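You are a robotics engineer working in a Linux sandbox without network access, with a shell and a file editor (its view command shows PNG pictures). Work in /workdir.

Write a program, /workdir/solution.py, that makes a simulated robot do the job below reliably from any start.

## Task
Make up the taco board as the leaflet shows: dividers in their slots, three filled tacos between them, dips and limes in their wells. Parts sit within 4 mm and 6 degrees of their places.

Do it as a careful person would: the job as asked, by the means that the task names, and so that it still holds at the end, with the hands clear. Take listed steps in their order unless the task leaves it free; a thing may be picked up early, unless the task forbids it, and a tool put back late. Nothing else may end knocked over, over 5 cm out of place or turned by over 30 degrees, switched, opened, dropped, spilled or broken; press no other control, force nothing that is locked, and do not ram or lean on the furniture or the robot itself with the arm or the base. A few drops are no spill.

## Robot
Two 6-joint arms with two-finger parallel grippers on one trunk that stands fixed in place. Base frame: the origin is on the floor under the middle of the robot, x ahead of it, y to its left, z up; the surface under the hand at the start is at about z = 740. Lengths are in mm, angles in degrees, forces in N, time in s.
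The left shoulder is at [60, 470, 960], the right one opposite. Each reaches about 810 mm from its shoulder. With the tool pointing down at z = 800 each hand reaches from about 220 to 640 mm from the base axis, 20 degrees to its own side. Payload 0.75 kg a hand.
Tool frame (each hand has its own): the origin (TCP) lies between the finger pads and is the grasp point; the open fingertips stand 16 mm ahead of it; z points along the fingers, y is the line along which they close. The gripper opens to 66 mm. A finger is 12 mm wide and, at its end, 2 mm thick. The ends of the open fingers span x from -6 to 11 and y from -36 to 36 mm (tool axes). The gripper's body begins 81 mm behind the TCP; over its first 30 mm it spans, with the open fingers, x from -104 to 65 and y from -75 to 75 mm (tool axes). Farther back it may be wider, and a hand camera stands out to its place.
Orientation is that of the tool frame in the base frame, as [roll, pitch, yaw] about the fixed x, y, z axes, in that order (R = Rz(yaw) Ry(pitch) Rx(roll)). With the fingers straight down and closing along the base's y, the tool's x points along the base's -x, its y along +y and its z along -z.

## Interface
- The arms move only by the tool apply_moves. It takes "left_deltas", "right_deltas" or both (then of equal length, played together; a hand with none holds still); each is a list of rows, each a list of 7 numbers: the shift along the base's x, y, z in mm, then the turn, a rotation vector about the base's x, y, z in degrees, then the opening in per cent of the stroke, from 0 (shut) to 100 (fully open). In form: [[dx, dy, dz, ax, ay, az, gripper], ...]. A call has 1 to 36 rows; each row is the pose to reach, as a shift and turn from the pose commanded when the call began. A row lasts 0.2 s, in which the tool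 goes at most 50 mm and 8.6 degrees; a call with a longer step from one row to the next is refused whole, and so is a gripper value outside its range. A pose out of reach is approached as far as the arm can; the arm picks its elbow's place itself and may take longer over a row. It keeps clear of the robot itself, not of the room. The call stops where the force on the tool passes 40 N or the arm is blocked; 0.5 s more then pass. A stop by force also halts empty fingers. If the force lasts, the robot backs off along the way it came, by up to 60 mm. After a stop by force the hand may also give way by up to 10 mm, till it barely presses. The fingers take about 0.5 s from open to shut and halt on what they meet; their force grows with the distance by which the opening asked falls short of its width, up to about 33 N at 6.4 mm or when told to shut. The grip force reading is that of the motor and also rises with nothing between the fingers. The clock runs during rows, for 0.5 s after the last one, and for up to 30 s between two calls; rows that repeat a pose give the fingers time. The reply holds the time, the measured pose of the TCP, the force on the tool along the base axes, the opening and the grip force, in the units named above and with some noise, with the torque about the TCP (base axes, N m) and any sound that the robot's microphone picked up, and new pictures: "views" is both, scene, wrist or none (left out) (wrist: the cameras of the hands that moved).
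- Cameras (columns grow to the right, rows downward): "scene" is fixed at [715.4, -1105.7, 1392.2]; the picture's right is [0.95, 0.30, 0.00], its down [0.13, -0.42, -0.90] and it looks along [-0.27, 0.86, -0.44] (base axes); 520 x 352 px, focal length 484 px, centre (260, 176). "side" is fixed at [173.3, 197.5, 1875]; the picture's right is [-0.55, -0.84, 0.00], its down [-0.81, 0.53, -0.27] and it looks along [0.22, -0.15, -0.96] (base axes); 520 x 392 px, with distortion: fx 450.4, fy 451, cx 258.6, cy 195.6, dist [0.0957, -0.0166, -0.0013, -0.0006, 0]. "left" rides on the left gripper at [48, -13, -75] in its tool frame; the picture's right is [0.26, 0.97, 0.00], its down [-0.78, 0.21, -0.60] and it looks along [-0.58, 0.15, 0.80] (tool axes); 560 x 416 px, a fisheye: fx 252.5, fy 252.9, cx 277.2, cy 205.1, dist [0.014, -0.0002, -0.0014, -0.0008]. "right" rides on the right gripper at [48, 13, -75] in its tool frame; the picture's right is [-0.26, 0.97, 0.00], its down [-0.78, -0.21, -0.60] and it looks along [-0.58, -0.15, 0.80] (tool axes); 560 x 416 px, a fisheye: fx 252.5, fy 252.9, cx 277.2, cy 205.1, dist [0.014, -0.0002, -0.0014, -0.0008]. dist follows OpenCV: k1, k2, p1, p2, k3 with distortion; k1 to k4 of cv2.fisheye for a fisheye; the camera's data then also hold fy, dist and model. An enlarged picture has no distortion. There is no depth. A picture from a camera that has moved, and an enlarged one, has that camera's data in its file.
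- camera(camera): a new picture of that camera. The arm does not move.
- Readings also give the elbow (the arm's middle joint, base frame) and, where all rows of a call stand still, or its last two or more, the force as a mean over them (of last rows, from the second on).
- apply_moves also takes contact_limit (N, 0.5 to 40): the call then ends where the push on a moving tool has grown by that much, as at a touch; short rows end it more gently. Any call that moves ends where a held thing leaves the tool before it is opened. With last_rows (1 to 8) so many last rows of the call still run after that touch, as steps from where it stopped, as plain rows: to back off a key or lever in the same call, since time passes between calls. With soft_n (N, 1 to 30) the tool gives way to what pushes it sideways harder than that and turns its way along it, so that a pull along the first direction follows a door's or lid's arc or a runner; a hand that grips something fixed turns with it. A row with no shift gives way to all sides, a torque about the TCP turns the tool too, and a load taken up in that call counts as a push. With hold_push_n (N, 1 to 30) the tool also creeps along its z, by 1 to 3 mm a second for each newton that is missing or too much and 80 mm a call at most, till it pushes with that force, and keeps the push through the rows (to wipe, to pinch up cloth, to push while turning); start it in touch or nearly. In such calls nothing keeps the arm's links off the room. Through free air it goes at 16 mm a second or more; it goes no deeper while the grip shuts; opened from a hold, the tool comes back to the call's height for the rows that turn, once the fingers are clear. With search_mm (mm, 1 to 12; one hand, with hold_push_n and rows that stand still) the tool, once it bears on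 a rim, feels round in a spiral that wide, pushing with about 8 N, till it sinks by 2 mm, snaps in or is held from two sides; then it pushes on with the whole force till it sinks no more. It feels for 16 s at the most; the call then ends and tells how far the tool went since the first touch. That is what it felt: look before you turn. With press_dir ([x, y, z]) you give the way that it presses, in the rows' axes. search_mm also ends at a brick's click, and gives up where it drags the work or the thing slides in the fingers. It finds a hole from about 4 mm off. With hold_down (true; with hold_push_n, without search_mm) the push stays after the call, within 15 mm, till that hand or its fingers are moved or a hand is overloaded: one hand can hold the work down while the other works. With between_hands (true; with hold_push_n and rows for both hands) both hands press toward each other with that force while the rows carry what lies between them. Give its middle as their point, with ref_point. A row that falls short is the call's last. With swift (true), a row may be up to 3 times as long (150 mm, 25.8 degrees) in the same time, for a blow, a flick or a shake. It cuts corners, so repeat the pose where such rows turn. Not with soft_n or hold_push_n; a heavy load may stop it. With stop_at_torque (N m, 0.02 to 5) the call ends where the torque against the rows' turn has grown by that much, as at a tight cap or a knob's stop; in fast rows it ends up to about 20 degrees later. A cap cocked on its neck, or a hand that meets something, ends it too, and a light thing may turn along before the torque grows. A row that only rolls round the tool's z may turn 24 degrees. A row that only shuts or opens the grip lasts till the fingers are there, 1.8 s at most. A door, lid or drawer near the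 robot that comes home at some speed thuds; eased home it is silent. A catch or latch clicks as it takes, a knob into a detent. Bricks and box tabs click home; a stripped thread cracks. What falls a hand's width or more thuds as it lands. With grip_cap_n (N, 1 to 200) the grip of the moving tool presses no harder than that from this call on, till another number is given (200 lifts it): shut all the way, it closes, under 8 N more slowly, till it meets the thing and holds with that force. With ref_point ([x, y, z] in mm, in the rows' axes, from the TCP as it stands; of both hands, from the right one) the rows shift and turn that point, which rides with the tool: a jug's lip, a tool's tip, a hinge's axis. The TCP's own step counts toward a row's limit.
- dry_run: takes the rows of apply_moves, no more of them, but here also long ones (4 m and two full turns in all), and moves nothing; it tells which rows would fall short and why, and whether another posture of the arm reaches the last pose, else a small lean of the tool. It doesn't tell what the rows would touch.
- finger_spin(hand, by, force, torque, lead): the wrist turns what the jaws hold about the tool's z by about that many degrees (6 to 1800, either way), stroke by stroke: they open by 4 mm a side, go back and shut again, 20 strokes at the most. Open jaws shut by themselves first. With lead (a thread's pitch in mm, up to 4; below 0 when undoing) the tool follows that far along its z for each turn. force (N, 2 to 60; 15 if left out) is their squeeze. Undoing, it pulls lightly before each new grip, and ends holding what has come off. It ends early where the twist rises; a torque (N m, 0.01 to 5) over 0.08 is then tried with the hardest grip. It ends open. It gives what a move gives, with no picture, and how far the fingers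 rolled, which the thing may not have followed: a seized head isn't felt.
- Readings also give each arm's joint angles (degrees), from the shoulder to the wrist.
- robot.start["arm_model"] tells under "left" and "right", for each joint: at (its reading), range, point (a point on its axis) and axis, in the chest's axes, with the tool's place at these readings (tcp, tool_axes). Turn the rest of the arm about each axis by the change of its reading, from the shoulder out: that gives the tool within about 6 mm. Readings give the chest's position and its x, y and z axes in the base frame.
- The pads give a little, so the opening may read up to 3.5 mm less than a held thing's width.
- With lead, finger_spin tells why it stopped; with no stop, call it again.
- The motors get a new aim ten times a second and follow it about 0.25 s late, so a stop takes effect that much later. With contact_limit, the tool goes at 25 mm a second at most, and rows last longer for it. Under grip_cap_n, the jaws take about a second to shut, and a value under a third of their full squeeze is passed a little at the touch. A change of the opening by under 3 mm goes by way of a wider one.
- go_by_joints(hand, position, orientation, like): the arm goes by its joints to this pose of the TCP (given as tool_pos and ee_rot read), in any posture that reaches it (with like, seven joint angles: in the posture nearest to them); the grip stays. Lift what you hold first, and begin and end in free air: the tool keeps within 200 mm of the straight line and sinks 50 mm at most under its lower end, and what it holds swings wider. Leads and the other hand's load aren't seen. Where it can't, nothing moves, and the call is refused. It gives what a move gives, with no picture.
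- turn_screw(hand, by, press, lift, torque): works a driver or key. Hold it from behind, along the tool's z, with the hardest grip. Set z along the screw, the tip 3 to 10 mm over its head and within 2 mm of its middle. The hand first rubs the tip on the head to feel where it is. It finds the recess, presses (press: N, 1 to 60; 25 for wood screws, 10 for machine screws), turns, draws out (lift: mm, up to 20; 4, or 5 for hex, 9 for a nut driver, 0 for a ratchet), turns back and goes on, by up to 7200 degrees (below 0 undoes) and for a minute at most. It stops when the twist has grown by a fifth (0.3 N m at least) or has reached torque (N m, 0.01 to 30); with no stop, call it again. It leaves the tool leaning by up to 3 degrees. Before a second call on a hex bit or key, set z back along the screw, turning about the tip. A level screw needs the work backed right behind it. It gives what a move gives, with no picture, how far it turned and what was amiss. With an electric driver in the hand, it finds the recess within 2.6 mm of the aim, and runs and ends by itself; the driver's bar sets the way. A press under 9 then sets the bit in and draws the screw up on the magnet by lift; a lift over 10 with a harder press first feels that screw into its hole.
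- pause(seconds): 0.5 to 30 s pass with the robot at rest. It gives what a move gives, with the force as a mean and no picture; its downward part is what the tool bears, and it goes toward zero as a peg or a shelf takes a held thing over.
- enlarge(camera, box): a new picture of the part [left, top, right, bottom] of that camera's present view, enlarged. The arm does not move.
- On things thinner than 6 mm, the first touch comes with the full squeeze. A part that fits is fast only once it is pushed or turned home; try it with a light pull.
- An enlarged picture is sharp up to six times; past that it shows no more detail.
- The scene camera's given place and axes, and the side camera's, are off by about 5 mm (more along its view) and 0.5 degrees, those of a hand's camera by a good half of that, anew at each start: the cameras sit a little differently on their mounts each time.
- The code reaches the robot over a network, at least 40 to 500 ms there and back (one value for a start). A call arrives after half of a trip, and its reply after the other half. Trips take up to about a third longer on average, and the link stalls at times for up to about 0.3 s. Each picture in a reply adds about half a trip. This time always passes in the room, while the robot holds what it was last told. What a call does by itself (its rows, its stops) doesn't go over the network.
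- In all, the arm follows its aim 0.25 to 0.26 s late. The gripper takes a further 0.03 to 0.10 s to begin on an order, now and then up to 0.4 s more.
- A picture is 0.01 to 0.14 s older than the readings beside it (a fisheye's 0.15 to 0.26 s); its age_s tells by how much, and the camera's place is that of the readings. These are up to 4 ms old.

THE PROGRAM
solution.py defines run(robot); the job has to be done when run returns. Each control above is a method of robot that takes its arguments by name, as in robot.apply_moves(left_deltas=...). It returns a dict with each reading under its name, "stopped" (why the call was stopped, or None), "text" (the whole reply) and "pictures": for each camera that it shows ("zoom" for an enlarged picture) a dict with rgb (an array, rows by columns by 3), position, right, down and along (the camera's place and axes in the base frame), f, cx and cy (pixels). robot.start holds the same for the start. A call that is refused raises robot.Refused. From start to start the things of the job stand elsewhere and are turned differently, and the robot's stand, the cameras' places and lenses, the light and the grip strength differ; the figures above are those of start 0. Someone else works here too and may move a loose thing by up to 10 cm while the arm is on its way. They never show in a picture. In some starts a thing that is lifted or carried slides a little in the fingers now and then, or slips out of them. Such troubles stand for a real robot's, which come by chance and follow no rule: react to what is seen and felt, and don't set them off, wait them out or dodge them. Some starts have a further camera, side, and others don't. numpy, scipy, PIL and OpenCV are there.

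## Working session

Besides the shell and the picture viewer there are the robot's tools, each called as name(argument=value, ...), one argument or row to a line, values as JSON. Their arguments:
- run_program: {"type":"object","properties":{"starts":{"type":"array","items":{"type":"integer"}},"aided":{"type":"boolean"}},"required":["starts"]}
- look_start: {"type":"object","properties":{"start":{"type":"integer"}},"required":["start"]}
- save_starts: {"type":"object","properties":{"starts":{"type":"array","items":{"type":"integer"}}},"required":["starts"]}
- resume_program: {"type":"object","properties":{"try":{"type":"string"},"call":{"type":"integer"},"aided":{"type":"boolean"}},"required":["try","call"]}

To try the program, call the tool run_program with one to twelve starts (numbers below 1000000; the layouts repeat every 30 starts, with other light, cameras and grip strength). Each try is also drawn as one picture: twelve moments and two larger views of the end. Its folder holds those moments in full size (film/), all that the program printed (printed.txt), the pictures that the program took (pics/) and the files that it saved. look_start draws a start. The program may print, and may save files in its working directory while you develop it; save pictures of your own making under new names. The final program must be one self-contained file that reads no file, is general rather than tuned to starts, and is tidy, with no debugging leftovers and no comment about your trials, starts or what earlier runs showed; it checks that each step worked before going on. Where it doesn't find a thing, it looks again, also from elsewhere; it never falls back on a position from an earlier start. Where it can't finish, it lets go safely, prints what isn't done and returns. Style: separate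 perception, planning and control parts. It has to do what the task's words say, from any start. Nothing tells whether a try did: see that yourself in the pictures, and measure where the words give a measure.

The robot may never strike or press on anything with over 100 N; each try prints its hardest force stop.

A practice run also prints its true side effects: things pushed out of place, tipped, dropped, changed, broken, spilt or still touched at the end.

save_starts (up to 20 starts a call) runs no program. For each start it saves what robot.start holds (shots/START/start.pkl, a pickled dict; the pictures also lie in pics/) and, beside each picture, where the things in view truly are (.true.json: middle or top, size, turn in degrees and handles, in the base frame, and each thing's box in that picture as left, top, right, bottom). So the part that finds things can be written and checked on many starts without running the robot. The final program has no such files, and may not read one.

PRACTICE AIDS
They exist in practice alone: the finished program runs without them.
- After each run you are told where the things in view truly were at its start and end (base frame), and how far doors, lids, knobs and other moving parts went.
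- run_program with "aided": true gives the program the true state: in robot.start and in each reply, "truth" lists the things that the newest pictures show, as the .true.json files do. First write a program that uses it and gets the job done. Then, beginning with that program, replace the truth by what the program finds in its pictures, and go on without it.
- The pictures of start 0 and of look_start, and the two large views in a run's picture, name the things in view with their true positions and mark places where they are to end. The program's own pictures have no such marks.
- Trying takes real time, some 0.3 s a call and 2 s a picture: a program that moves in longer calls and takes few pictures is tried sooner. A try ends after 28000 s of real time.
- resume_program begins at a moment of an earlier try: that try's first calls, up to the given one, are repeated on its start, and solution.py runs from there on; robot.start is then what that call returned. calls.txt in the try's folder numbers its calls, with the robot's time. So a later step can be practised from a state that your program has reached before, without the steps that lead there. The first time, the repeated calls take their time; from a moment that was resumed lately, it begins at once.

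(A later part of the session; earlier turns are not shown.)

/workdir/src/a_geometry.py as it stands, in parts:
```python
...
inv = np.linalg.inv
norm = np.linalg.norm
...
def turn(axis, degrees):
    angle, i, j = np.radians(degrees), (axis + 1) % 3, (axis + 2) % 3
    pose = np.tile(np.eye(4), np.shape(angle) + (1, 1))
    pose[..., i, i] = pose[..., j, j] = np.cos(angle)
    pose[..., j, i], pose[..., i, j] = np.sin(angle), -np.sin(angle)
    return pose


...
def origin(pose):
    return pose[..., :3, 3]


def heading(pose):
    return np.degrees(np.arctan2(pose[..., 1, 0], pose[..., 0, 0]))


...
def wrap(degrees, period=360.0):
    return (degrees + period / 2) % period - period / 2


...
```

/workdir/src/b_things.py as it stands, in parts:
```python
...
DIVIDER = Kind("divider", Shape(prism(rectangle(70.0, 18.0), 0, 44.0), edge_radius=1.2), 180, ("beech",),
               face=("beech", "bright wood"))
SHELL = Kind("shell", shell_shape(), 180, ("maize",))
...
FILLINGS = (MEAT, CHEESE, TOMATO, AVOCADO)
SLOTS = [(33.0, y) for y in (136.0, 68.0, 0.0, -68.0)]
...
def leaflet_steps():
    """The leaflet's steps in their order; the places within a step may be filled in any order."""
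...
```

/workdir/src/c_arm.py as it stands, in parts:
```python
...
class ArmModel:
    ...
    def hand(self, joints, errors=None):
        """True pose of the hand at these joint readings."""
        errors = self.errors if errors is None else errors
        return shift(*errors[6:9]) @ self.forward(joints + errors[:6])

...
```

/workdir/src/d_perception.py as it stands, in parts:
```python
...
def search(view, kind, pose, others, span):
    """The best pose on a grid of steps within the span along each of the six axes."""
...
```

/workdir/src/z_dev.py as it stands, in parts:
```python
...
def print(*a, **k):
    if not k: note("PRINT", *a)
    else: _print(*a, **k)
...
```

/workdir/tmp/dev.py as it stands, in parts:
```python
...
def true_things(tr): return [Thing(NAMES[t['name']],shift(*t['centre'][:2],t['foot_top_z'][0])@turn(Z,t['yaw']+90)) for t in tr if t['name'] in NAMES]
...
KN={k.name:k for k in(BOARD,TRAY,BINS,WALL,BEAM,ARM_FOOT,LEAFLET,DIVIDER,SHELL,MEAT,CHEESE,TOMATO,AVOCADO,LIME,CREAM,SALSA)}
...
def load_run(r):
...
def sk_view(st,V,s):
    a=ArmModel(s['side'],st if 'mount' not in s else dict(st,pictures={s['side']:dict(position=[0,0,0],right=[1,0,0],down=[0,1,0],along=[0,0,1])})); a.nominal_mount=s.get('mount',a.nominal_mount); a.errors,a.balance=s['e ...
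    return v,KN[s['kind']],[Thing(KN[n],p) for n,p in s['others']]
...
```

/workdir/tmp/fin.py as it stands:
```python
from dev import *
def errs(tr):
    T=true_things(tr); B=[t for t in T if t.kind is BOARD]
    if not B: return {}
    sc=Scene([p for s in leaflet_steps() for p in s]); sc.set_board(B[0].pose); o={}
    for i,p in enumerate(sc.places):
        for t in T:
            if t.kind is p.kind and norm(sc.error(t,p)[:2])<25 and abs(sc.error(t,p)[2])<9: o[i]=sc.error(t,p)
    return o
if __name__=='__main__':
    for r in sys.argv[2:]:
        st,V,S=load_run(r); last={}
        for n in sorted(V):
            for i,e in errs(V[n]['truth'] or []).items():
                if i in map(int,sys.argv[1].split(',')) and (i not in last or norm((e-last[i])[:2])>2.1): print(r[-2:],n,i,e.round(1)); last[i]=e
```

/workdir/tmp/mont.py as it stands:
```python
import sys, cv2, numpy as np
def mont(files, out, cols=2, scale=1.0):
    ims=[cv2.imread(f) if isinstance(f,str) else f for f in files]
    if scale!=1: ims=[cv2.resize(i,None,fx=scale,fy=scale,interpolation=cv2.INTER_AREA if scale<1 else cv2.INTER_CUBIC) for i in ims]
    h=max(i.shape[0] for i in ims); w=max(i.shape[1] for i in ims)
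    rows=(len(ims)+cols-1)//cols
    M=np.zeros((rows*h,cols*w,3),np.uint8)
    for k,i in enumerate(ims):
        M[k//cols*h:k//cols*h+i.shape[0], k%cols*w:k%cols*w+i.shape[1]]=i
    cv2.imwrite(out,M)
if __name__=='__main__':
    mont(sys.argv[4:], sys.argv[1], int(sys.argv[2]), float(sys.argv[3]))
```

```bash
cd /workdir && awk -F'[][ ]' '$2>=348 && $2<=374' runs/019_start39/log.txt | sed -e 's/  */ /g; s/\[ /[/g' | cut -c1-140; grep REVIEW runs/019_start39/log.txt | sed -e 's/  */ /g; s/\[ /[/g' | cut -c12-; grep -c "drag-final" runs/019_*/log.txt
```

```text
[348 1279s] move tomato slice left carry-final 2.78 39.0 [423.2 -25.7 764.7] [544.3 13.7 798.7] [-0. 0. -30.] [1.5 0. 5.7]
[349 1285s] #219 locate tomato slice [0.2 0.1 0.3 -0. 0. 0.1] 0.5 0.9 1.0
[351 1291s] #220 locate tomato slice [-0.4 -0.2 0. -0. 0. 1.1] 0.53 0.85 1.0
[352 1293s] at grasp [0.1 -1.1 0.3] [-0.2 -0.4 -0.1]
[353 1296s] gripped 20.3 [1.7 -1.5 -0.5]
[354 1302s] carried [1.4 0.8 1.5] 21.0
[354 1302s] #221 held tomato slice [0.2 0.1 0.2 -0. -0. -0.8] 0.51 0.64 0.65
[354 1302s] (slid [4.6 0.4 -2.5 0. -3.1 0.1] 0.62
[354 1302s] #222 board board [-0.3 -0.3 0.2 -0. -0. -0. ] 0.61 0.65 0.14
[354 1302s] #223 locate shell [0.6 0.9 -1.2 -0. -0. 0.6] 0.6 0.69 0.48
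[355 1305s] #224 held tomato slice [-0.1 -0.2 0. -0. -0. -0.7] 0.5 0.64 0.67
[355 1305s] (slid [2.3 -0.3 -1.2 -0. -0.9 0.8] 0.63
[355 1305s] #225 board board [-0.4 -0.2 0. -0. -0. -0.1] 0.63 0.66 0.13
[355 1305s] #226 locate shell [-0.1 0.6 -1. 0. -0. -0.9] 0.59 0.64 0.4
[355 1305s] above [0.6 0.4 0.4] [-0.1 -0.1 0. ] drop 18.0
[356 1307s] opened 29.1 [-0. -0.2 -3.7]
[357 1312s] #227 board board [-0.3 -0.7 0.4 -0. -0. -0.1] 0.63 0.43 0.15
[357 1312s] #228 locate shell [0.4 -0.2 -1.1 -0. 0. 0.5] 0.63 0.39 0.65
[357 1312s] #229 locate tomato slice [5. 1.4 0.3 0. 0. 2.5] 0.54 0.94 1.0
[357 1312s] RESULT tomato slice [5.1 1.7 -0.3 2.2]
[357 1312s] move tomato slice left drag-final 0.75 0.0 [548.9 14.5 798.1] [543.8 12.9 798.4] [-30. 0. -24.] [4.7 -2.7 14.4]
[358 1316s] #230 locate tomato slice [0.5 -2.2 -0.2 -0. 0. 0.9] 0.37 0.9 1.0
[360 1324s] #231 board board [-0.6 -0.7 0.3 -0. -0. -0.1] 0.59 0.31 0.22
[360 1324s] #232 locate shell [-0.5 -0.8 -0.9 -0. -0. 0.2] 0.63 0.44 0.7
[361 1326s] touch [-0.5 -0.6 0.4] way [-5.7 1. 0. ]
[362 1327s] dragged [5.6 -0.7 -0. ] -1.87
[363 1330s] dragged [0.5 1.7 -0. ] -1.11
[363 1330s] opened 0.0 [0. 0. 0.]
[364 1334s] #233 board board [-0.6 -0.2 0.1 -0. -0. -0.1] 0.61 0.3 0.22
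[364 1334s] #234 locate shell [0.5 -0.1 -0.9 -0. -0. 0. ] 0.63 0.49 0.71
[364 1334s] #235 locate tomato slice [-0.4 2.3 -0.2 0. 0. 0.3] 0.51 0.92 1.0
[364 1334s] RESULT tomato slice [-0.3 1.7 -0. 3.2]
[365 1342s] move lime right carry-final 3.0 60.0 [456.5 -361. 744. ] [441.3 152.6 754. ] [90. 0. -46.] [0. 5.8 21.2]
[366 1348s] #236 tray tray [2.1 -4.5 0.1 0. 0. -0.4] 0.49 0.88 0.43
[366 1348s] #237 locate lime [2.2 3.5 -1.1 0. -0. 0. ] 0.6 0.9 0.99
[368 1353s] #238 locate lime [-0.2 0.3 -0.7 0. -0. -0. ] 0.67 0.91 0.97
[369 1355s] settle [1.7 0. 0.8] [-0. 0.8 -1.1]
[370 1357s] at grasp [-0.1 -0.3 -0.5] [-0.1 0.2 -0.1]
[371 1360s] gripped 44.1 [-0.8 -2.1 -0. ]
[373 1370s] carried [1.1 0.7 1.5] 44.1
[373 1370s] #239 held lime [0.2 1.4 -0.5 0.4 -0. -0. ] 0.69 0.97 0.64
[373 1370s] #240 board board [0.5 1.2 0.8 0.1 0. -0.2] 0.42 0.5 0.13
[374 1374s] #241 held lime [0. 0.1 -0.1 0.2 -0.1 0. ] 0.71 0.96 0.64
[374 1374s] #242 board board [0.8 1.3 1. 0.1 0. -0.1] 0.42 0.5 0.14
 REVIEW divider [-0.8 -0.8 -0.1 0.4]
 REVIEW divider [-0.4 -0.7 0.2 0.6]
 REVIEW divider [0.4 1. -0.2 0.6]
 REVIEW divider [-1.1 -0.4 0.4 0.3]
 REVIEW shell [-0.5 1.2 -0.4 -1.8]
 REVIEW shell [-0. -1.4 -0.2 -2. ]
 REVIEW shell [-0.5 0.1 -0.1 -0.3]
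 REVIEW tomato slice [-0.3 3.5 -1.3 3.4]
 REVIEW avocado slice [0.1 1.8 -0.1 1.3]
 REVIEW tomato slice [-1.2 2.2 -0. 3.3]
 REVIEW lime [-1.1 -1.9 0.4 0. ]
 REVIEW lime [1.9 -0.3 -0.2 0. ]
 REVIEW salsa dip [1. 0. -0.5 0. ]
 REVIEW cream dip [1. -0.3 0.4 0. ]
runs/019_start33/log.txt:2
runs/019_start34/log.txt:2
runs/019_start37/log.txt:1
runs/019_start39/log.txt:4
runs/019_start42/log.txt:1
runs/019_start49/log.txt:0
runs/019_start57/log.txt:2
runs/019_start90/log.txt:0
```

```bash
cd /workdir && sed -n '95,345p' src/d_scene.py
```

```text
        pose = level(match.pose, origin(pose)[Z])
    return match


def examine(kind, pose, views, others):
    """Fit a standing thing in the best view, and rate it by that view and the next best."""
    views = best_views(views, kind, pose, others, 3)
    if not views:
        return Match(pose)
    first = home_in(views[0], kind, pose, others, 1.5)
    spread = [2, 2, 1.5, 0.3, 0.3, 1.5 if kind.period else 1e-3]
    matches = [first] + [fit(view, kind, first.pose, others, spread) for view in views[1:]]
    return replace(first, support=np.mean([match.support for match in matches]),
                   colour=np.mean([match.colour for match in matches]))


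def overlap(first, second):
    """The share of the smaller thing's footprint that lies within the other's."""
    outlines = [apply(thing.pose, prism(thing.kind.shape.footprint, 0))[:, :2].astype(np.float32)
                for thing in (first, second)]
    return cv2.intersectConvexConvex(*outlines)[0] / min(map(cv2.contourArea, outlines))


def detect(wanted, views, known, least):
    """Parts that stand beside the known things, best first, of each kind as many as are wanted at most."""
    candidates = [(examine(kind, pose, views, known), kind)
                  for kind in set(wanted) for pose in likely_poses(kind, views, 2 * wanted.count(kind) + 7, known)]
    found, wanted = [], list(wanted)
    for match, kind in sorted(candidates, key=lambda candidate: -candidate[0].quality):
        thing = Thing(kind, grounded(match.pose, known))
        if kind in wanted and match.quality > least:
            if all(overlap(thing, other) < 0.2 for other in known + found if other.kind not in FLOORS):
                wanted.remove(kind)
                found.append(thing)
                note("found", kind.name, origin(thing.pose), heading(thing.pose), match.quality)  #DEV
    return found


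def frame_scores(kind, frame, poses, views, margin):
    """How clearly an edge runs, and the kind's colour ends, along a four-sided frame at each pose."""
    sides = np.roll(frame, -1, 0) - frame
    outline = (frame + sides * np.linspace(0.12, 0.88, 5 if margin > 10 else 12)[:, None, None]).reshape(-1, 3)
    inward = np.resize(unit(np.roll(sides, -1, 0)), outline.shape) * margin
    total, weight = 0.0, 0.05
    for view in views:
        material = view.material(kind.colours)
        inner, outer = (view.project(apply(poses, outline + side * inward)) for side in (1, -1))
        trust = sample(view.free, inner) * sample(view.free, outer) * norm(inner - outer, axis=2) ** 2 / margin ** 2
        score = sample(material, inner) - sample(material, outer)
        if margin < 10:
            score += np.tanh(3 * norm(sample(view.tones, inner) - sample(view.tones, outer), axis=2))
        total, weight = total + trust * score, weight + trust
    return (total / weight).mean(1)


def find_frames(kind, frame, yaws, count, views):
    """Large things that show a four-sided frame, such as a rim, by a search from coarse to fine."""
    x, y, yaw = grid(np.arange(280, 900, 25), np.arange(-700, 850, 25), yaws).T
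    poses = shift(x, y, TABLE) @ turn(Z, yaw)
    scores = frame_scores(kind, frame, poses, views, 22.0)
    things = []
    while len(things) < count and scores.max() > 0.25:
        pose = poses[scores.argmax()]
        scores[norm(origin(poses) - origin(pose), axis=1) < 1.5 * kind.shape.radius] = 0
        for span, margin in ((30, 12.0), (14, 6.0), (6, 3.5)):
            x, y, yaw = grid(*[np.linspace(-span, span, 7)] * 3).T
            near = pose @ shift(x, y) @ turn(Z, yaw / 3)
            pose = near[frame_scores(kind, frame, near, views, margin).argmax()]
        things.append(Thing(kind, pose))
    return things


ROBOT_BODY = [Thing(BEAM, shift(z=TABLE))] + [Thing(ARM_FOOT, shift(60.0, y, TABLE)) for y in (470.0, -470.0)]


def find_furniture(views):
    bins = find_frames(BINS, BIN_RIM, (0,), 2, views)
    walls = [Thing(WALL, shift(0, origin(row.pose)[Y] + 100, TABLE)) for row in bins if origin(row.pose)[Y] > 0]
    return (find_frames(TRAY, prism(rectangle(*TRAY.shape.size[:2]), TRAY.shape.size[Z]), (0, 90), 2, views)
            + find_frames(LEAFLET, SHEET, (-12, 0, 12), 1, views) + bins + walls + ROBOT_BODY)


class Scene:
    """What is known to stand on the table, kept up to date from the views."""

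    def __init__(self, places):
        self.places = places
        self.board = self.board_home = None
        self.furniture, self.loose, self.placed = list(ROBOT_BODY), [], {}
        self.bare = np.zeros((0, 3))

    def things(self, *without):
        return [thing for thing in [self.board, *self.furniture, *self.loose, *self.placed.values()]
                if thing and thing not in without]

    def shell_at(self, place):
        """The place of the shell that holds a filling's place, or None."""
        return next((other for other in self.placed if other.kind is SHELL and place.kind in FILLINGS
                     and origin(other.pose)[Y] == origin(place.pose)[Y]), None)

    def contents(self, place):
        """The fillings that lie in the shell of this place."""
        return [part for other, part in self.placed.items() if place.kind is SHELL and other.kind in FILLINGS
                and origin(other.pose)[Y] == origin(place.pose)[Y]]

    def goal(self, place):
        """The pose for a place; a filling goes half the way with its shell."""
        shell = self.shell_at(place)
        x, y, _, yaw = self.error(self.placed[shell], shell) / 2 if shell else np.zeros(4)
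        return self.board.pose @ place.pose @ shift(x, y) @ turn(Z, yaw)

    def accept(self, part, place):
        self.loose.remove(part)
        self.placed[place] = part

    def reopen(self, place):
        self.loose.append(self.placed.pop(place))

    def unaccounted(self):
        """The kinds of the parts that are still needed but whose poses aren't known."""
        needed = Counter(place.kind for place in self.places if place not in self.placed)
        return list((needed - Counter(part.kind for part in self.loose)).elements())

    def error(self, part, place):
        """The step from a place to a part, less any turn that leaves the part the same."""
        step, period = step_between(self.goal(place), part.pose), part.kind.period
        return np.append(step[:3], wrap(heading(part.pose) - heading(self.goal(place)), period) if period else 0)

    def sits(self, part, place, play):
        x, y, z, yaw = self.error(part, place)
        return part.kind is place.kind and np.hypot(x, y) < play and abs(z) < 3 and abs(yaw) < 2 + play

    def set_board(self, pose):
        self.board, self.board_home = Thing(BOARD, pose), pose

    def take_stock(self, views):
        """Find the furniture and the loose parts anew, all but those that nearly sit in a place."""
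        self.furniture = find_furniture(views)
        self.loose = [part for part in self.loose if any(self.sits(part, place, 8) for place in self.places)]
        self.recover(views, 0.6)
        self.bare = bare_table(views, [thing for thing in self.things() if thing.kind in FLOORS] + self.loose)

    def recover(self, views, least):
        """Find missing parts: fillings that lie where they belong, then anything that stands on the table."""
        for place in self.places:
            if place.kind in self.unaccounted() and place not in self.placed and self.shell_at(place):
                match = examine(place.kind, self.goal(place), views, self.things())
                part = Thing(place.kind, level(match.pose, origin(self.goal(place))[Z]))
                if match.quality > 0.65 and all(overlap(part, other) < 0.2 for other in self.loose):
                    self.loose.append(part)
        self.loose += detect(self.unaccounted(), views, self.things(), least)

    def locate(self, part, view, held=()):
        """Bring a standing part's pose up to date; False if the view doesn't show it near there."""
        others = self.things(part) + list(held)
        match = home_in(view, part.kind, part.pose, others, 0.5)
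        if match.quality < 0.7 and self._stands_alone(part, part.pose):
            for x, y in ((0, 18), (0, -18), (25, 0), (-25, 0)):
                rival = home_in(view, part.kind, part.pose @ shift(x, y), others, 0.5)
                if rival.quality > match.quality + 0.1 and self._stands_alone(part, rival.pose):
                    match = rival
        sketch("locate", view, part.kind, part.pose, match, others)  #DEV
        found = match.quality > 0.47 and match.support > 0.22 and match.share > 0.3
        if found:
            part.pose = shift(z=origin(part.pose)[Z] - origin(match.pose)[Z]) @ match.pose
        return found

    def _stands_alone(self, part, pose):
        return all(overlap(Thing(part.kind, pose), other) < 0.2
                   for other in [*self.loose, *self.placed.values()] if other is not part)

    def track_trays(self, part, view):
        """Bring up to date the pose of any tray whose rim runs near the part."""
        for tray in (thing for thing in self.furniture if thing.kind is TRAY):
            beyond = (abs(origin(inv(tray.pose) @ part.pose)[:2]) - TRAY.shape.size[:2] / 2).max()
            if abs(beyond) < part.kind.shape.radius + 30:
                others = self.things(tray)
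                start = search(view, TRAY_RIM, tray.pose, others, [14, 14, 0, 0, 0, 4])
                match = fit(view, TRAY_RIM, start, others, [8, 8, 0.3, 0.05, 0.05, 3], tray.pose, (6.0, 4.0, 2.5))
                sketch("tray", view, TRAY, tray.pose, match, others)  #DEV
                if match.support > 0.45:
                    tray.pose = level(match.pose, TABLE)

    def check_seat(self, part, view):
        """See whether a part thought to be down in its hole rests on the rim instead, at one side or all round."""
        kind, others = part.kind, self.things(part)
        slope = np.degrees(WELL_DEPTH / kind.shape.size[X])
        perches = [shift(z=WELL_DEPTH)] + [turn(Z, yaw) @ shift(1.5, 0, WELL_DEPTH / 2) @ turn(Y, -slope) @ turn(Z, -yaw)
                                           for yaw in range(0, 360, kind.period or 60)]
        seated, *perched = [fit(view, kind, part.pose @ change, others, [3, 3, 0.5, 0.3, 0.3, 2 if kind.period else 1e-3],
                                reaches=(7.0, 4.0, 2.5, 2.0)) for change in [np.eye(4)] + perches]
        best = max(perched, key=lambda match: match.support)
        note("  seat", seated.support, np.array([match.support for match in perched]) * 100)  #DEV
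        if best.support > seated.support + 0.08:
            part.pose = best.pose

    def locate_held(self, part, view):
        """Bring the pose of a part in the fingers up to date, as it may have slid; a slice is squeezed narrower."""
        kind, spin = part.kind, 1.0 if part.kind.period else 1e-3
        if kind.shape is SLICE:
            kind = replace(kind, shape=Shape(SLICE.corners * [1, min((view.opening + 0.5) / SLICE.size[Y], 1), 1]))
        firm = fit(view, kind, part.pose, [], [2.0, 0.8, 0.5, 0.3, 0.4, 1.0 * spin], reaches=(5.0, 3.5, 2.5, 2.5))
        starts = [search(view, kind, part.pose, [], [8, 0, 6, 0, tilt, 0]) for tilt in (0, 10)]
        slid = max((fit(view, kind, start, [], [6, 1, 6, 0.5, 7, 3 * spin], part.pose, (8.0, 5.0, 3.5, 2.5))
                    for start in starts), key=lambda match: match.support)
        match = slid if slid.support > 1.3 * firm.support + 0.03 else firm
        sketch("held" + ("-slid" if match is slid else ""), view, kind, part.pose, match, [])  #DEV
        if match is firm and slid.support > firm.support + 0.06: note("      (slid", step_between(part.pose, slid.pose), slid.support)  #DEV
        if match.support > 0.25:
            part.pose = match.pose
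        return match.support > 0.25

    def track_board(self, view, held=()):
        """Bring the pose of the board, and of all that is placed on it, up to date."""
        others = self.things(self.board) + list(held)
        match = fit(view, BOARD, self.board.pose, others, [1.0, 1.0, 0.6, 0.1, 0.1, 0.25], self.board_home, (5.0, 3.5, 2.5))
        sketch("board", view, BOARD, self.board_home, match, others)  #DEV
        if match.support > 0.33:
            self._move_board(match.pose)
        return match.support > 0.33

    def track_place(self, place, view, held=()):
        """Track the board, and for a filling its shell as well."""
        seen, shell = self.track_board(view, held), self.shell_at(place)
        if seen and shell:
            self.locate(self.placed[shell], view, held)
        return seen

    def confirm(self, place, view):
        """Whether the view shows the place's part within the task's bounds."""
        part = self.placed[place]
        return self.track_board(view) and self.locate(part, view) and self.sits(part, place, LAST_PLAY)

    def find_board(self, views):
        """Find the board anew, as it may have been moved."""
        for view in views:
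            match = sight_board(view, itertools.chain([self.board.pose], board_guesses(views)), self.things(self.board))
            if match:
                self.board_home = level(match.pose, TABLE)
                self._move_board(self.board_home)
                return

    def _move_board(self, pose):
        change = pose @ inv(self.board.pose)
        for thing in [self.board, *self.placed.values()]:
            thing.pose = change @ thing.pose
```

```bash
cd /workdir && cat > tmp/nud.py <<'E'
from fin import *
import re
np.set_printoptions(precision=1)
f=lambda e:'(%.1f,%.1f,%.0f°)'%(e[0],e[1],e[3])
for d in sorted(sum([glob.glob('runs/'+a) for a in sys.argv[1:]],[])):
    L=open(d+'/log.txt').read().splitlines(); idx=[i for i,l in enumerate(L) if re.search('(drag|push)-final',l)]
    if not idx: continue
    st,V,S=load_run(d[5:])
    for i in idx:
        n0=int(L[i][1:].split()[0]); j=next(k for k in range(i+1,len(L)) if 'RESULT' in L[k] or 'PRINT' in L[k]); n1=int(L[j][1:].split()[0])
        if n0 not in V or n1 not in V or not V[n0]['truth']: continue
        a,b=errs(V[n0]['truth']),errs(V[n1]['truth']); kind=L[i].split()[3]
        ch=[k for k in a if k in b and norm((a[k]-b[k])[:2])>1.2]
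        g=lambda l:' '.join(l.split('[')[-1].strip(' ]').split())
        print(d[5:8]+d[-2:],n0,kind,'seen',g(L[i-1]),'>',g(L[j])[:22],'|',*[f"{'dddd'[0] if k<4 else 'SSSMMMCCCTTT'[k-4]}{f(a[k])}>{f(b[k])}" for k in ch if k>3])
E
python3 tmp/nud.py '016*' '019*'
```

```text
01933 245 tomato seen 2. 1.5 0. 0.2 > 0.7 -0.3 0. 0.5 |
01933 296 tomato seen 3.5 -0.1 -0.3 -0.1 > 0. -0.5 0.2 -0.8 | C(-0.2,1.4,1°)>(-2.2,1.6,1°) T(0.7,0.3,-1°)>(-1.3,0.5,-1°)
01934 140 meat seen -4. 0.6 0.1 1.1 > 1.4 -0.5 0. 1.6 | M(-4.0,1.0,2°)>(1.0,0.0,2°)
01934 309 cheese seen -1.1 3.3 0.4 -1.6 > 0.5 0.7 0.2 -1.6 | S(-1.0,-2.0,0°)>(0.0,-3.0,1°) M(2.0,-2.0,2°)>(3.0,-3.0,2°) C(-2.0,2.0,-1°)>(0.0,-1.0,-1°)
01939 292 tomato seen 3.1 2.2 -0.6 0.3 > -0.6 1.4 -1.3 2.9 | M(1.5,-1.7,0°)>(0.5,-0.8,0°) C(1.4,1.3,-1°)>(-0.6,2.2,-1°)
01939 329 avocado seen 3.6 2.3 -0.2 -0.4 > 0.2 0.6 -0.1 0.4 | M(0.8,0.2,-1°)>(-0.2,1.2,-1°) C(1.8,0.2,-1°)>(-0.2,1.2,-1°) T(1.8,1.2,-1°)>(-0.2,1.2,-1°)
01939 357 tomato seen 5.1 1.7 -0.3 2.2 > -0.3 1.7 -0. 3.2 | S(0.2,0.1,-1°)>(-0.8,1.1,-1°) C(-0.8,0.1,-1°)>(-6.9,2.9,-1°) T(3.2,1.2,1°)>(-2.9,3.0,2°)
01957 270 avocado seen 2.6 1.7 -0.1 -0.5 > -0.5 0. 0.5 -0.2 | M(-0.7,-0.3,0°)>(-1.7,-1.3,0°) C(-0.7,-1.3,1°)>(-1.6,-2.3,1°) T(0.2,0.8,-1°)>(-0.7,-0.3,-1°)
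01957 299 tomato seen 2. 0.9 -0.9 -0.1 > 0.4 -0.5 0.2 0.1 |
```

```bash
cd /workdir && cat tmp/tr.py; python3 tmp/tr.py meat,cheese,tomato,avocado '019*' | cut -c1-150
```

```text
from dev import *
PL=[p for s in leaflet_steps() for p in s]
def terr(truth,kind,near,B,byaw):
    T=[t for t in true_things(truth) if t.kind is kind]
    if not T: return None
    rel=min((inv(B)@t.pose for t in T),key=lambda p:norm(origin(p)[:2]-near[:2]))
    return rel if norm(origin(rel)[:2]-near[:2])<25 else None
def fm(p,pl): return '   -   ' if p is None else '%4.1f %4.1f %3.0f %2.0f'%(*(origin(p)-origin(pl.pose)),wrap(heading(p),180))
kinds=sys.argv[1].split(',')
for r in sys.argv[2:]:
  for d in sorted(glob.glob('runs/'+r)):
    st,V,S=load_run(d[5:]); last=[v['truth'] for v in V.values() if v['truth']]
    B=true_things(st['truth'])[0].pose; dv={}
    for tr in last:
        for t in true_things(tr):
            for s in SLOTS:
                if t.kind is DIVIDER and abs(origin(t.pose)[2]-754)<1 and norm(origin(inv(B)@t.pose)[:2]-s)<4: dv[s]=origin(inv(B)@t.pose)[0]-33
    B=B@turn(Z,np.clip(-np.degrees(sum(s[1]*e for s,e in dv.items())/(sum(s[1]**2 for s in dv)+12000)),-.5,.5))
    ks=sorted(S)
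    for k in ks:
        s=S[k]
        if s['tag']=='locate' and any(x in s['kind'] for x in kinds) and k>3 and S[k-1]['tag']=='board' and S[k-1]['n']==s['n'] and S[k-2]['n']!=s['n']:
            h=[S[j] for j in ks if j<k and 'held' in S[j]['tag']][-1]; b=S[h['k']+1]; K=KN[s['kind']]
            est1=inv(S[k-1]['pose'])@s['pose']; est0=inv(b['pose'])@h['pose']; pl=min((p for p in PL if p.kind is K),key=lambda p:norm(origin(p.pose)-origin(est1)))
            sh=terr(V[s['n']]['truth'],SHELL,origin(pl.pose),B,0); v=sk_view(st,V,h)[0]; g=inv(h['pose'])@v.hand
            tl=[t['tilt'] for t in V[h['n']]['truth'] if NAMES.get(t['name']) is K and t['centre'][2]>790]
            print(d[14:],K.name[:4],h['side'][0],'%3.0f'%np.degrees(np.arcsin(g[2,0])),'+' if v.hand[0,0]>0 else '-','held est',fm(est0,pl),'true',fm(terr(V[h['n']]['truth'],K,origin(pl.pose),B,0),pl),'tilt',max(tl+[0]),'| after est',fm(est1,pl),'true',fm(terr(V[s['n']]['truth'],K,origin(pl.pose),B,0),pl),'| shell',fm(sh,pl)[:9])
33 toma r  -0 + held est -90.9 -222.7 -30 30 true    -    tilt 0 | after est  0.0  1.2   0  0 true    -    | shell -0.7  0.3
33 avoc r  -0 + held est -90.9 -154.7 -30 30 true  0.6  0.8   1  0 tilt 0 | after est  0.1  1.4  -0  1 true  0.6  0.8   1  0 | shell  0.6  0.8
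39 avoc r   7 + held est -91.4 -155.5 -31 30 true -0.5  1.4   1 -1 tilt 0 | after est  2.2  3.2  -0 -1 true -0.5  1.4   1 -1 | shell  0.6 -0.5
39 avoc r   7 + held est -91.4 -155.5 -31 30 true -0.5  1.4   1 -1 tilt 0 | after est  0.1  1.1   0  0 true -0.5  1.4   1 -1 | shell  0.6 -0.5
39 toma r   7 + held est -91.4 -87.5 -31 30 true -2.6  3.3   1  2 tilt 0 | after est -3.2  4.2   0  3 true -2.6  3.3   1  2 | shell -0.6  1.4
39 toma r   7 + held est -91.4 -87.5 -31 30 true -2.6  3.3   1  2 tilt 0 | after est -0.9  4.6   0  2 true -2.6  3.3   1  2 | shell -0.6  1.4
39 toma r   7 + held est -91.4 -87.5 -31 30 true -2.6  3.3   1  2 tilt 0 | after est -1.4  2.3  -0  3 true -2.6  3.3   1  2 | shell -0.6  1.4
42 toma r  -1 + held est -90.6 -222.9 -28 30 true -1.0  2.0   1  1 tilt 0 | after est  0.2  2.3  -0  1 true -1.0  2.0   1  1 | shell -1.0  1.0
42 avoc r  -1 + held est -90.6 -154.9 -28 30 true  1.0  1.0   1  0 tilt 0 | after est  0.7  0.8   0  0 true  1.0  1.0   1  0 | shell  2.0  1.0
57 toma r  35 - held est -90.9 -222.2 -31 75 true  0.1 -0.9   1  0 tilt 0 | after est  1.3  1.0   0 -0 true  0.1 -0.9   1  0 | shell  0.1  0.1
57 avoc r  35 - held est -90.9 -154.2 -31 75 true -0.9 -0.1   1 -1 tilt 0 | after est  1.6  1.1   1 -0 true -0.9 -0.1   1 -1 | shell -0.9 -0.1
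90 toma r  35 + held est -92.6 -222.8 -31  0 true    -    tilt 0 | after est  1.0  1.2  -0  1 true    -    | shell  1.8 -0.6
90 avoc r  35 + held est -92.6 -154.8 -31  0 true -2.4 -1.5   1  1 tilt 0 | after est -2.4  0.1   0  1 true -2.4 -1.5   1  1 | shell  0.6  0.4
90 avoc r  35 + held est -92.6 -154.8 -31  0 true -2.4 -1.5   1  1 tilt 0 | after est -1.8  0.1   0  1 true -2.4 -1.5   1  1 | shell  0.6  0.4
90 toma r  35 + held est -92.6 -86.8 -31  0 true  0.4 -0.6   1  0 tilt 0 | after est  0.3 -0.6  -0  1 true  0.4 -0.6   1  0 | shell  1.4 -0.6
```

```bash
cd /workdir && cat > tmp/tr.py <<'E'
from dev import *
PL=[p for s in leaflet_steps() for p in s]
def terr(truth,kind,near,B):
    T=[t for t in true_things(truth) if t.kind is kind]
    if not T: return None
    rel=min((inv(B)@t.pose for t in T),key=lambda p:norm(origin(p)[:2]-near[:2]))
    return rel if norm(origin(rel)[:2]-near[:2])<25 else None
def fm(p,pl): return '   -   ' if p is None else '%4.1f %4.1f %3.0f %2.0f'%(*(origin(p)-origin(pl.pose)),wrap(heading(p),180))
def true_board(st,V):
    last=[v['truth'] for v in V.values() if v['truth']]
    B=true_things(st['truth'])[0].pose; dv={}
    for tr in last:
        for t in true_things(tr):
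            for s in SLOTS:
                if t.kind is DIVIDER and abs(origin(t.pose)[2]-754)<1 and norm(origin(inv(B)@t.pose)[:2]-s)<4: dv[s]=origin(inv(B)@t.pose)[0]-33
    return B@turn(Z,np.clip(-np.degrees(sum(s[1]*e for s,e in dv.items())/(sum(s[1]**2 for s in dv)+12000)),-.5,.5))
def releases(d):
    st,V,S=load_run(d[5:]); B=true_board(st,V); ks=sorted(S); h=None
    for k in ks:
        s=S[k]
        if 'held' in s['tag']: h=s
        elif h and s['tag']=='locate' and s['kind']==h['kind']:
            bs=[S[j] for j in (k-1,k-2) if S[j]['tag']=='board' and S[j]['n']==s['n']]
            if bs and KN[s['kind']] in FILLINGS and S[h['k']+1]['tag']=='board': yield st,V,B,h,S[h['k']+1],s,bs[0]
            h=None
if __name__=='__main__':
  kinds=sys.argv[1].split(','); R=[]
  for d in sorted(sum([glob.glob('runs/'+r) for r in sys.argv[2:]],[])):
    for st,V,B,h,b0,s,b1 in releases(d):
            K=KN[s['kind']]
            if not any(x in K.name for x in kinds): continue
            est1=inv(b1['pose'])@s['pose']; est0=inv(b0['pose'])@h['pose']; pl=min((p for p in PL if p.kind is K),key=lambda p:norm(origin(p.pose)-origin(est1)))
            sh=terr(V[s['n']]['truth'],SHELL,origin(pl.pose),B); v=sk_view(st,V,h)[0]; g=inv(h['pose'])@v.hand
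            t0,t1=terr(V[h['n']]['truth'],K,origin(pl.pose),B),terr(V[s['n']]['truth'],K,origin(pl.pose),B)
            if t1 is None: continue
            R.append((K.name[:4],d[6:8]+d[14:],h['side'][0],'%3.0f'%np.degrees(np.arcsin(g[2,0])),'+' if v.hand[0,0]>0 else '-','held',fm(est0,pl),'T',fm(t0,pl),'| after',fm(est1,pl),'T',fm(t1,pl),'| sh',fm(sh,pl)[:9]))
  for r in sorted(R): print(*r)
E
python3 tmp/tr.py meat,cheese,tomato,avocado '019*' | cut -c1-150
```

```text
avoc 1933 l  -1 + held  0.3 -0.4  18  0 T  0.6  0.8  15  0 | after  2.3  1.4  -0  1 T  0.6  0.8   1  0 | sh  0.6  0.8
avoc 1934 l  35 + held  0.4  0.4  18  0 T -1.9 -0.1  18  2 | after -1.4  0.1   1  1 T -1.9 -0.1   1  2 | sh  0.1  0.9
avoc 1937 l   9 + held  1.2 -0.3  20  1 T  1.4  0.6  18 -0 | after  1.9  0.6   0  1 T  1.4  0.6   1  1 | sh  1.4  0.6
avoc 1939 l  16 + held -0.2 -2.0  18 -1 T  0.6 -1.5  16 -1 | after  3.8  1.9  -0 -1 T  1.5  1.5   1 -1 | sh  0.6 -0.5
avoc 1942 l  -0 + held  0.7  0.3  15  0 T  1.0  1.0  14  0 | after  2.2  1.3   0 -1 T  1.0  1.0   1  0 | sh  1.0  1.0
avoc 1957 l   0 + held -0.3 -1.2  19 -0 T -0.9 -1.1  18 -1 | after  2.6  1.7   0 -1 T  0.0  1.0   1 -1 | sh -0.9 -0.1
avoc 1990 l   0 + held  1.1  0.7  19 -0 T -0.4 -0.6  20  1 | after -0.6 -0.4   0  0 T -2.4 -1.5   1  1 | sh  0.6  0.4
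chee 1933 l  -0 + held  0.8 -1.3  29  0 T  0.2 -0.8  27  0 | after -1.2  0.7   0 -3 T -1.6  1.4   1 -4 | sh -0.8 -0.7
chee 1933 l  -0 + held  1.1 -0.9  25  1 T  0.5 -0.2  24  0 | after  0.7  0.1   0  0 T  0.5 -0.2   1  0 | sh  0.6  0.8
chee 1933 r  29 + held -0.1  1.6  27  0 T -1.1  1.7  26  0 | after  1.2  1.6   0  1 T -0.1  1.6   1  1 | sh -0.2  0.6
chee 1934 l  -0 + held  0.1  0.5  28  0 T  0.1 -0.1  28  1 | after -0.1  0.9   0  0 T  0.1 -0.1   1  1 | sh  0.1  0.9
chee 1934 l  -1 + held -0.9 -0.9  26 -0 T -1.1 -2.1  26 -0 | after -1.6  2.7   1 -2 T -2.1  1.9   1 -1 | sh -1.1 -2.1
chee 1934 l  30 + held -0.0  0.2  30  0 T -0.7 -0.1  30  1 | after -0.0  1.3   0  4 T -0.6  0.9   1  4 | sh  0.3 -0.1
chee 1937 l  16 + held -0.0  1.3  20 -0 T -0.8  1.6  20 -1 | after  0.7 -1.5   1 -1 T  0.3 -1.4   1 -1 | sh  1.2  0.6
chee 1937 r  16 + held  1.5  1.2  24  1 T  0.6  0.6  24 -0 | after  0.7  0.7   0 -0 T -0.4  0.6   1 -0 | sh  0.6 -0.4
chee 1937 r  36 + held  1.6  0.0  16  1 T -1.6 -0.5  17 -0 | after -0.6 -0.3   0  2 T -1.6 -0.5   1  2 | sh  1.4  0.6
chee 1939 l   8 + held  0.7 -0.7  29 -0 T  0.6 -0.5  27 -1 | after  0.0  1.1  -0 -1 T  0.6  1.5   1 -1 | sh  0.6 -0.5
chee 1939 l  16 + held  1.5 -2.2  31 -1 T  2.6 -1.4  31 -1 | after  1.4 -0.2  -0 -0 T  1.6 -0.5   1 -1 | sh  0.6 -1.5
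chee 1939 r  42 + held  0.3  0.4  25 -0 T -1.5 -0.7  24 -2 | after  0.4  0.8   0 -1 T -0.5  0.4   1 -1 | sh  0.5  0.4
chee 1942 l   0 + held  0.9 -0.1  24  0 T  0.0  0.0  24  0 | after  0.6 -0.4  -0  2 T  0.0  0.0   1  2 | sh -1.0  1.0
chee 1942 l   8 + held  1.0 -0.5  27 -0 T  1.0  0.0  27  0 | after  1.5  0.0   0  0 T  1.0  0.0   1  1 | sh  1.0  1.0
chee 1942 r -40 - held  0.7  1.0  33 -0 T  0.0  1.0  34  1 | after -0.5  5.9   1  0 T  0.0  6.0   1  0 | sh  2.0  1.0
chee 1957 l   0 + held  1.6 -1.7  30 -0 T  1.2 -2.1  29 -1 | after  0.9 -0.3   0 -1 T  0.1 -0.1   1 -1 | sh  0.2 -2.1
chee 1957 l  -8 + held  0.5  0.5  26  0 T  0.1  0.1  26  0 | after  0.2 -0.6   1  0 T  0.1 -0.9   1  0 | sh  0.1  0.1
chee 1957 l  -8 + held -0.1 -1.2  25 -0 T -0.9 -1.1  25 -1 | after  0.0 -1.1   1  1 T -0.8 -2.1   1  1 | sh -0.9 -0.1
chee 1990 l   0 + held  0.3 -0.5  23  0 T -0.2 -0.6  23  1 | after -0.2 -0.3   0 -0 T -0.2 -0.6   1  0 | sh  1.8 -0.6
chee 1990 l   0 + held -0.1  0.2  25  0 T -0.4 -0.6  25  1 | after -0.5  0.0   0 -0 T -0.4 -0.6   1  0 | sh  0.6  0.4
chee 1990 r  41 + held -0.7  0.2  25  0 T -1.6 -1.5  26  0 | after -0.3 -0.6   1 -1 T  0.4 -1.6   1 -1 | sh  1.4 -0.6
meat 1933 l  -0 + held  0.6 -0.8  44  0 T -0.7  0.3  43  0 | after -0.8 -0.8  -0  1 T -0.8 -0.7   0  1 | sh -0.8 -0.7
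meat 1933 l  -0 + held  1.4 -0.8  43  1 T  0.5 -0.2  43  0 | after  1.7 -0.2   0  0 T  1.5 -0.3   0  0 | sh  0.6  0.8
meat 1933 r  30 + held  1.4  0.3  39 -1 T -0.4 -1.4  38 -1 | after -0.6  1.9   0  1 T -2.1  0.8   0  1 | sh -0.2  0.6
meat 1934 l   8 + held  0.3  0.4  42  0 T -1.6  0.9  42  1 | after -2.0 -0.2   0 -0 T -1.7 -0.1   0 -0 | sh  0.3 -0.1
meat 1934 l   8 + held -3.6  0.9  40 -1 T -4.1  0.9  40 -0 | after -5.7 -1.0   0 -1 T -5.1 -1.1   0 -0 | sh -8.1 -1.1
meat 1934 l  41 + held -0.5  0.5  29 -0 T -5.9  1.9  30  2 | after -3.8  0.8   0  1 T -3.9  0.9   0  2 | sh  0.1  0.9
meat 1937 l   8 + held  0.1 -0.1  41  0 T -0.8  0.6  40 -0 | after -1.4  0.7   0  0 T -0.8  0.6   0 -0 | sh  1.2  0.6
meat 1937 l   8 + held  1.3 -0.7  42 -0 T -0.4 -0.4  42 -1 | after  0.2 -0.6  -0 -1 T -0.4 -0.4   0 -1 | sh  0.6 -0.4
meat 1937 r  41 + held  1.3 -0.4  37  0 T -1.6 -0.5  37 -0 | after -2.8  1.8  -0  4 T -3.6  1.5   0  3 | sh -1.6  1.5
meat 1939 l   9 + held  2.4  0.1  42 -1 T  2.6  1.6  40 -1 | after  0.3 -1.9  -0  1 T  0.7 -1.5   0  0 | sh  0.6 -0.5
meat 1939 l  16 + held  0.3 -2.1  41 -1 T  0.6 -0.5  40 -1 | after  0.6  0.1  -0 -0 T  0.5  0.5   0 -1 | sh  0.6 -1.5
meat 1939 r  41 + held  1.5 -0.5  37 -0 T -0.5 -0.6  37 -1 | after -3.4  1.7   1 -1 T -3.5  0.2   0 -1 | sh  0.5  0.4
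meat 1942 l   9 + held  0.3 -0.3  41 -0 T  0.0  1.0  41  0 | after  0.0  0.8  -0 -0 T  0.0  1.0   0  0 | sh  1.0  1.0
meat 1942 l   9 + held  1.4 -0.9  39 -0 T  1.0  0.0  38  0 | after  1.4  1.0  -0  0 T  1.0  2.0   0  1 | sh  2.0  1.0
meat 1942 l  -0 + held -0.7 -0.7  38  0 T -1.0  0.0  37  1 | after -0.2  0.4  -0  0 T  0.0  1.0   0  1 | sh -1.0  1.0
meat 1949 l   8 + held  0.4 -0.9  45  0 T -0.1 -0.8  45  0 | after -1.0 -1.2  -0  0 T -0.1 -0.8   0  0 | sh -1.1 -1.9
meat 1949 l  -0 + held  0.1 -0.6  42 -0 T  0.0 -0.9  42  0 | after -0.4 -1.1   0  1 T  0.1 -1.9   0  0 | sh -0.0  0.1
meat 1957 l   8 + held  0.2 -1.0  42 -0 T -0.9 -0.1  43  0 | after -0.3 -0.2   0 -0 T -0.9 -0.1   0  0 | sh -0.9 -0.1
meat 1957 l   8 + held -0.9 -1.2  42 -0 T -1.9 -1.2  42 -1 | after  0.5 -0.6  -1 -1 T -0.9 -1.2   0 -1 | sh  0.2 -2.1
meat 1957 l   8 + held -1.4 -0.5  43 -1 T -0.9  0.1  43 -1 | after  0.7  1.7   0 -1 T -0.1  2.1   0 -1 | sh  0.1  0.1
meat 1990 l   0 + held  0.2  0.5  40 -0 T -0.4  0.4  40  0 | after -0.3  0.8  -0 -0 T -0.4  0.4   0  0 | sh  0.6  0.4
meat 1990 l   0 + held  0.8  0.5  42  0 T -0.2  0.4  42  1 | after  0.0  0.9  -0  1 T -0.2  0.4   0  1 | sh  1.8 -0.6
meat 1990 r  41 + held -1.3  0.0  37 -1 T -2.6 -1.5  37  0 | after -2.0  0.1   1  1 T -0.6 -1.6   0  1 | sh  0.4 -0.6
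toma 1933 l   8 + held  0.9 -0.8  15 -0 T  1.7 -0.6  13 -1 | after  3.7  0.0  -1 -0 T  0.8  0.5   1 -1 | sh -0.2  0.6
toma 1934 l  -0 + held  0.8 -0.1  17 -0 T -0.7 -1.1  17  1 | after  0.4  0.2   0  0 T -0.7 -0.1   1  1 | sh  0.3 -0.1
toma 1937 r -16 - held  1.3  0.8  18  1 T  0.6  1.6  18 -0 | after  0.0  0.6   0  0 T -0.4  0.6   0 -0 | sh  0.6 -0.4
toma 1939 l  30 + held  0.4  0.5  18 -0 T  3.5  0.5  16  1 | after  4.7  1.8  -0  2 T  3.4  1.5   1  1 | sh  0.5  0.4
toma 1942 l  -0 + held -0.9  0.0  16  0 T -1.0  1.0  15  1 | after  0.6  2.3   0  1 T -1.0  2.0   1  1 | sh -1.0  1.0
toma 1957 l  -0 + held -0.9 -0.3  17 -0 T -0.9  0.1  16 -1 | after  2.0 -0.1   0 -0 T  0.1 -0.9   1  0 | sh  0.1  0.1
toma 1990 l -16 - held -0.1 -0.9  17  0 T  0.4 -0.6  15  0 | after -0.8 -0.5   0  0 T  0.4 -0.6   1  0 | sh  1.4 -0.6
```

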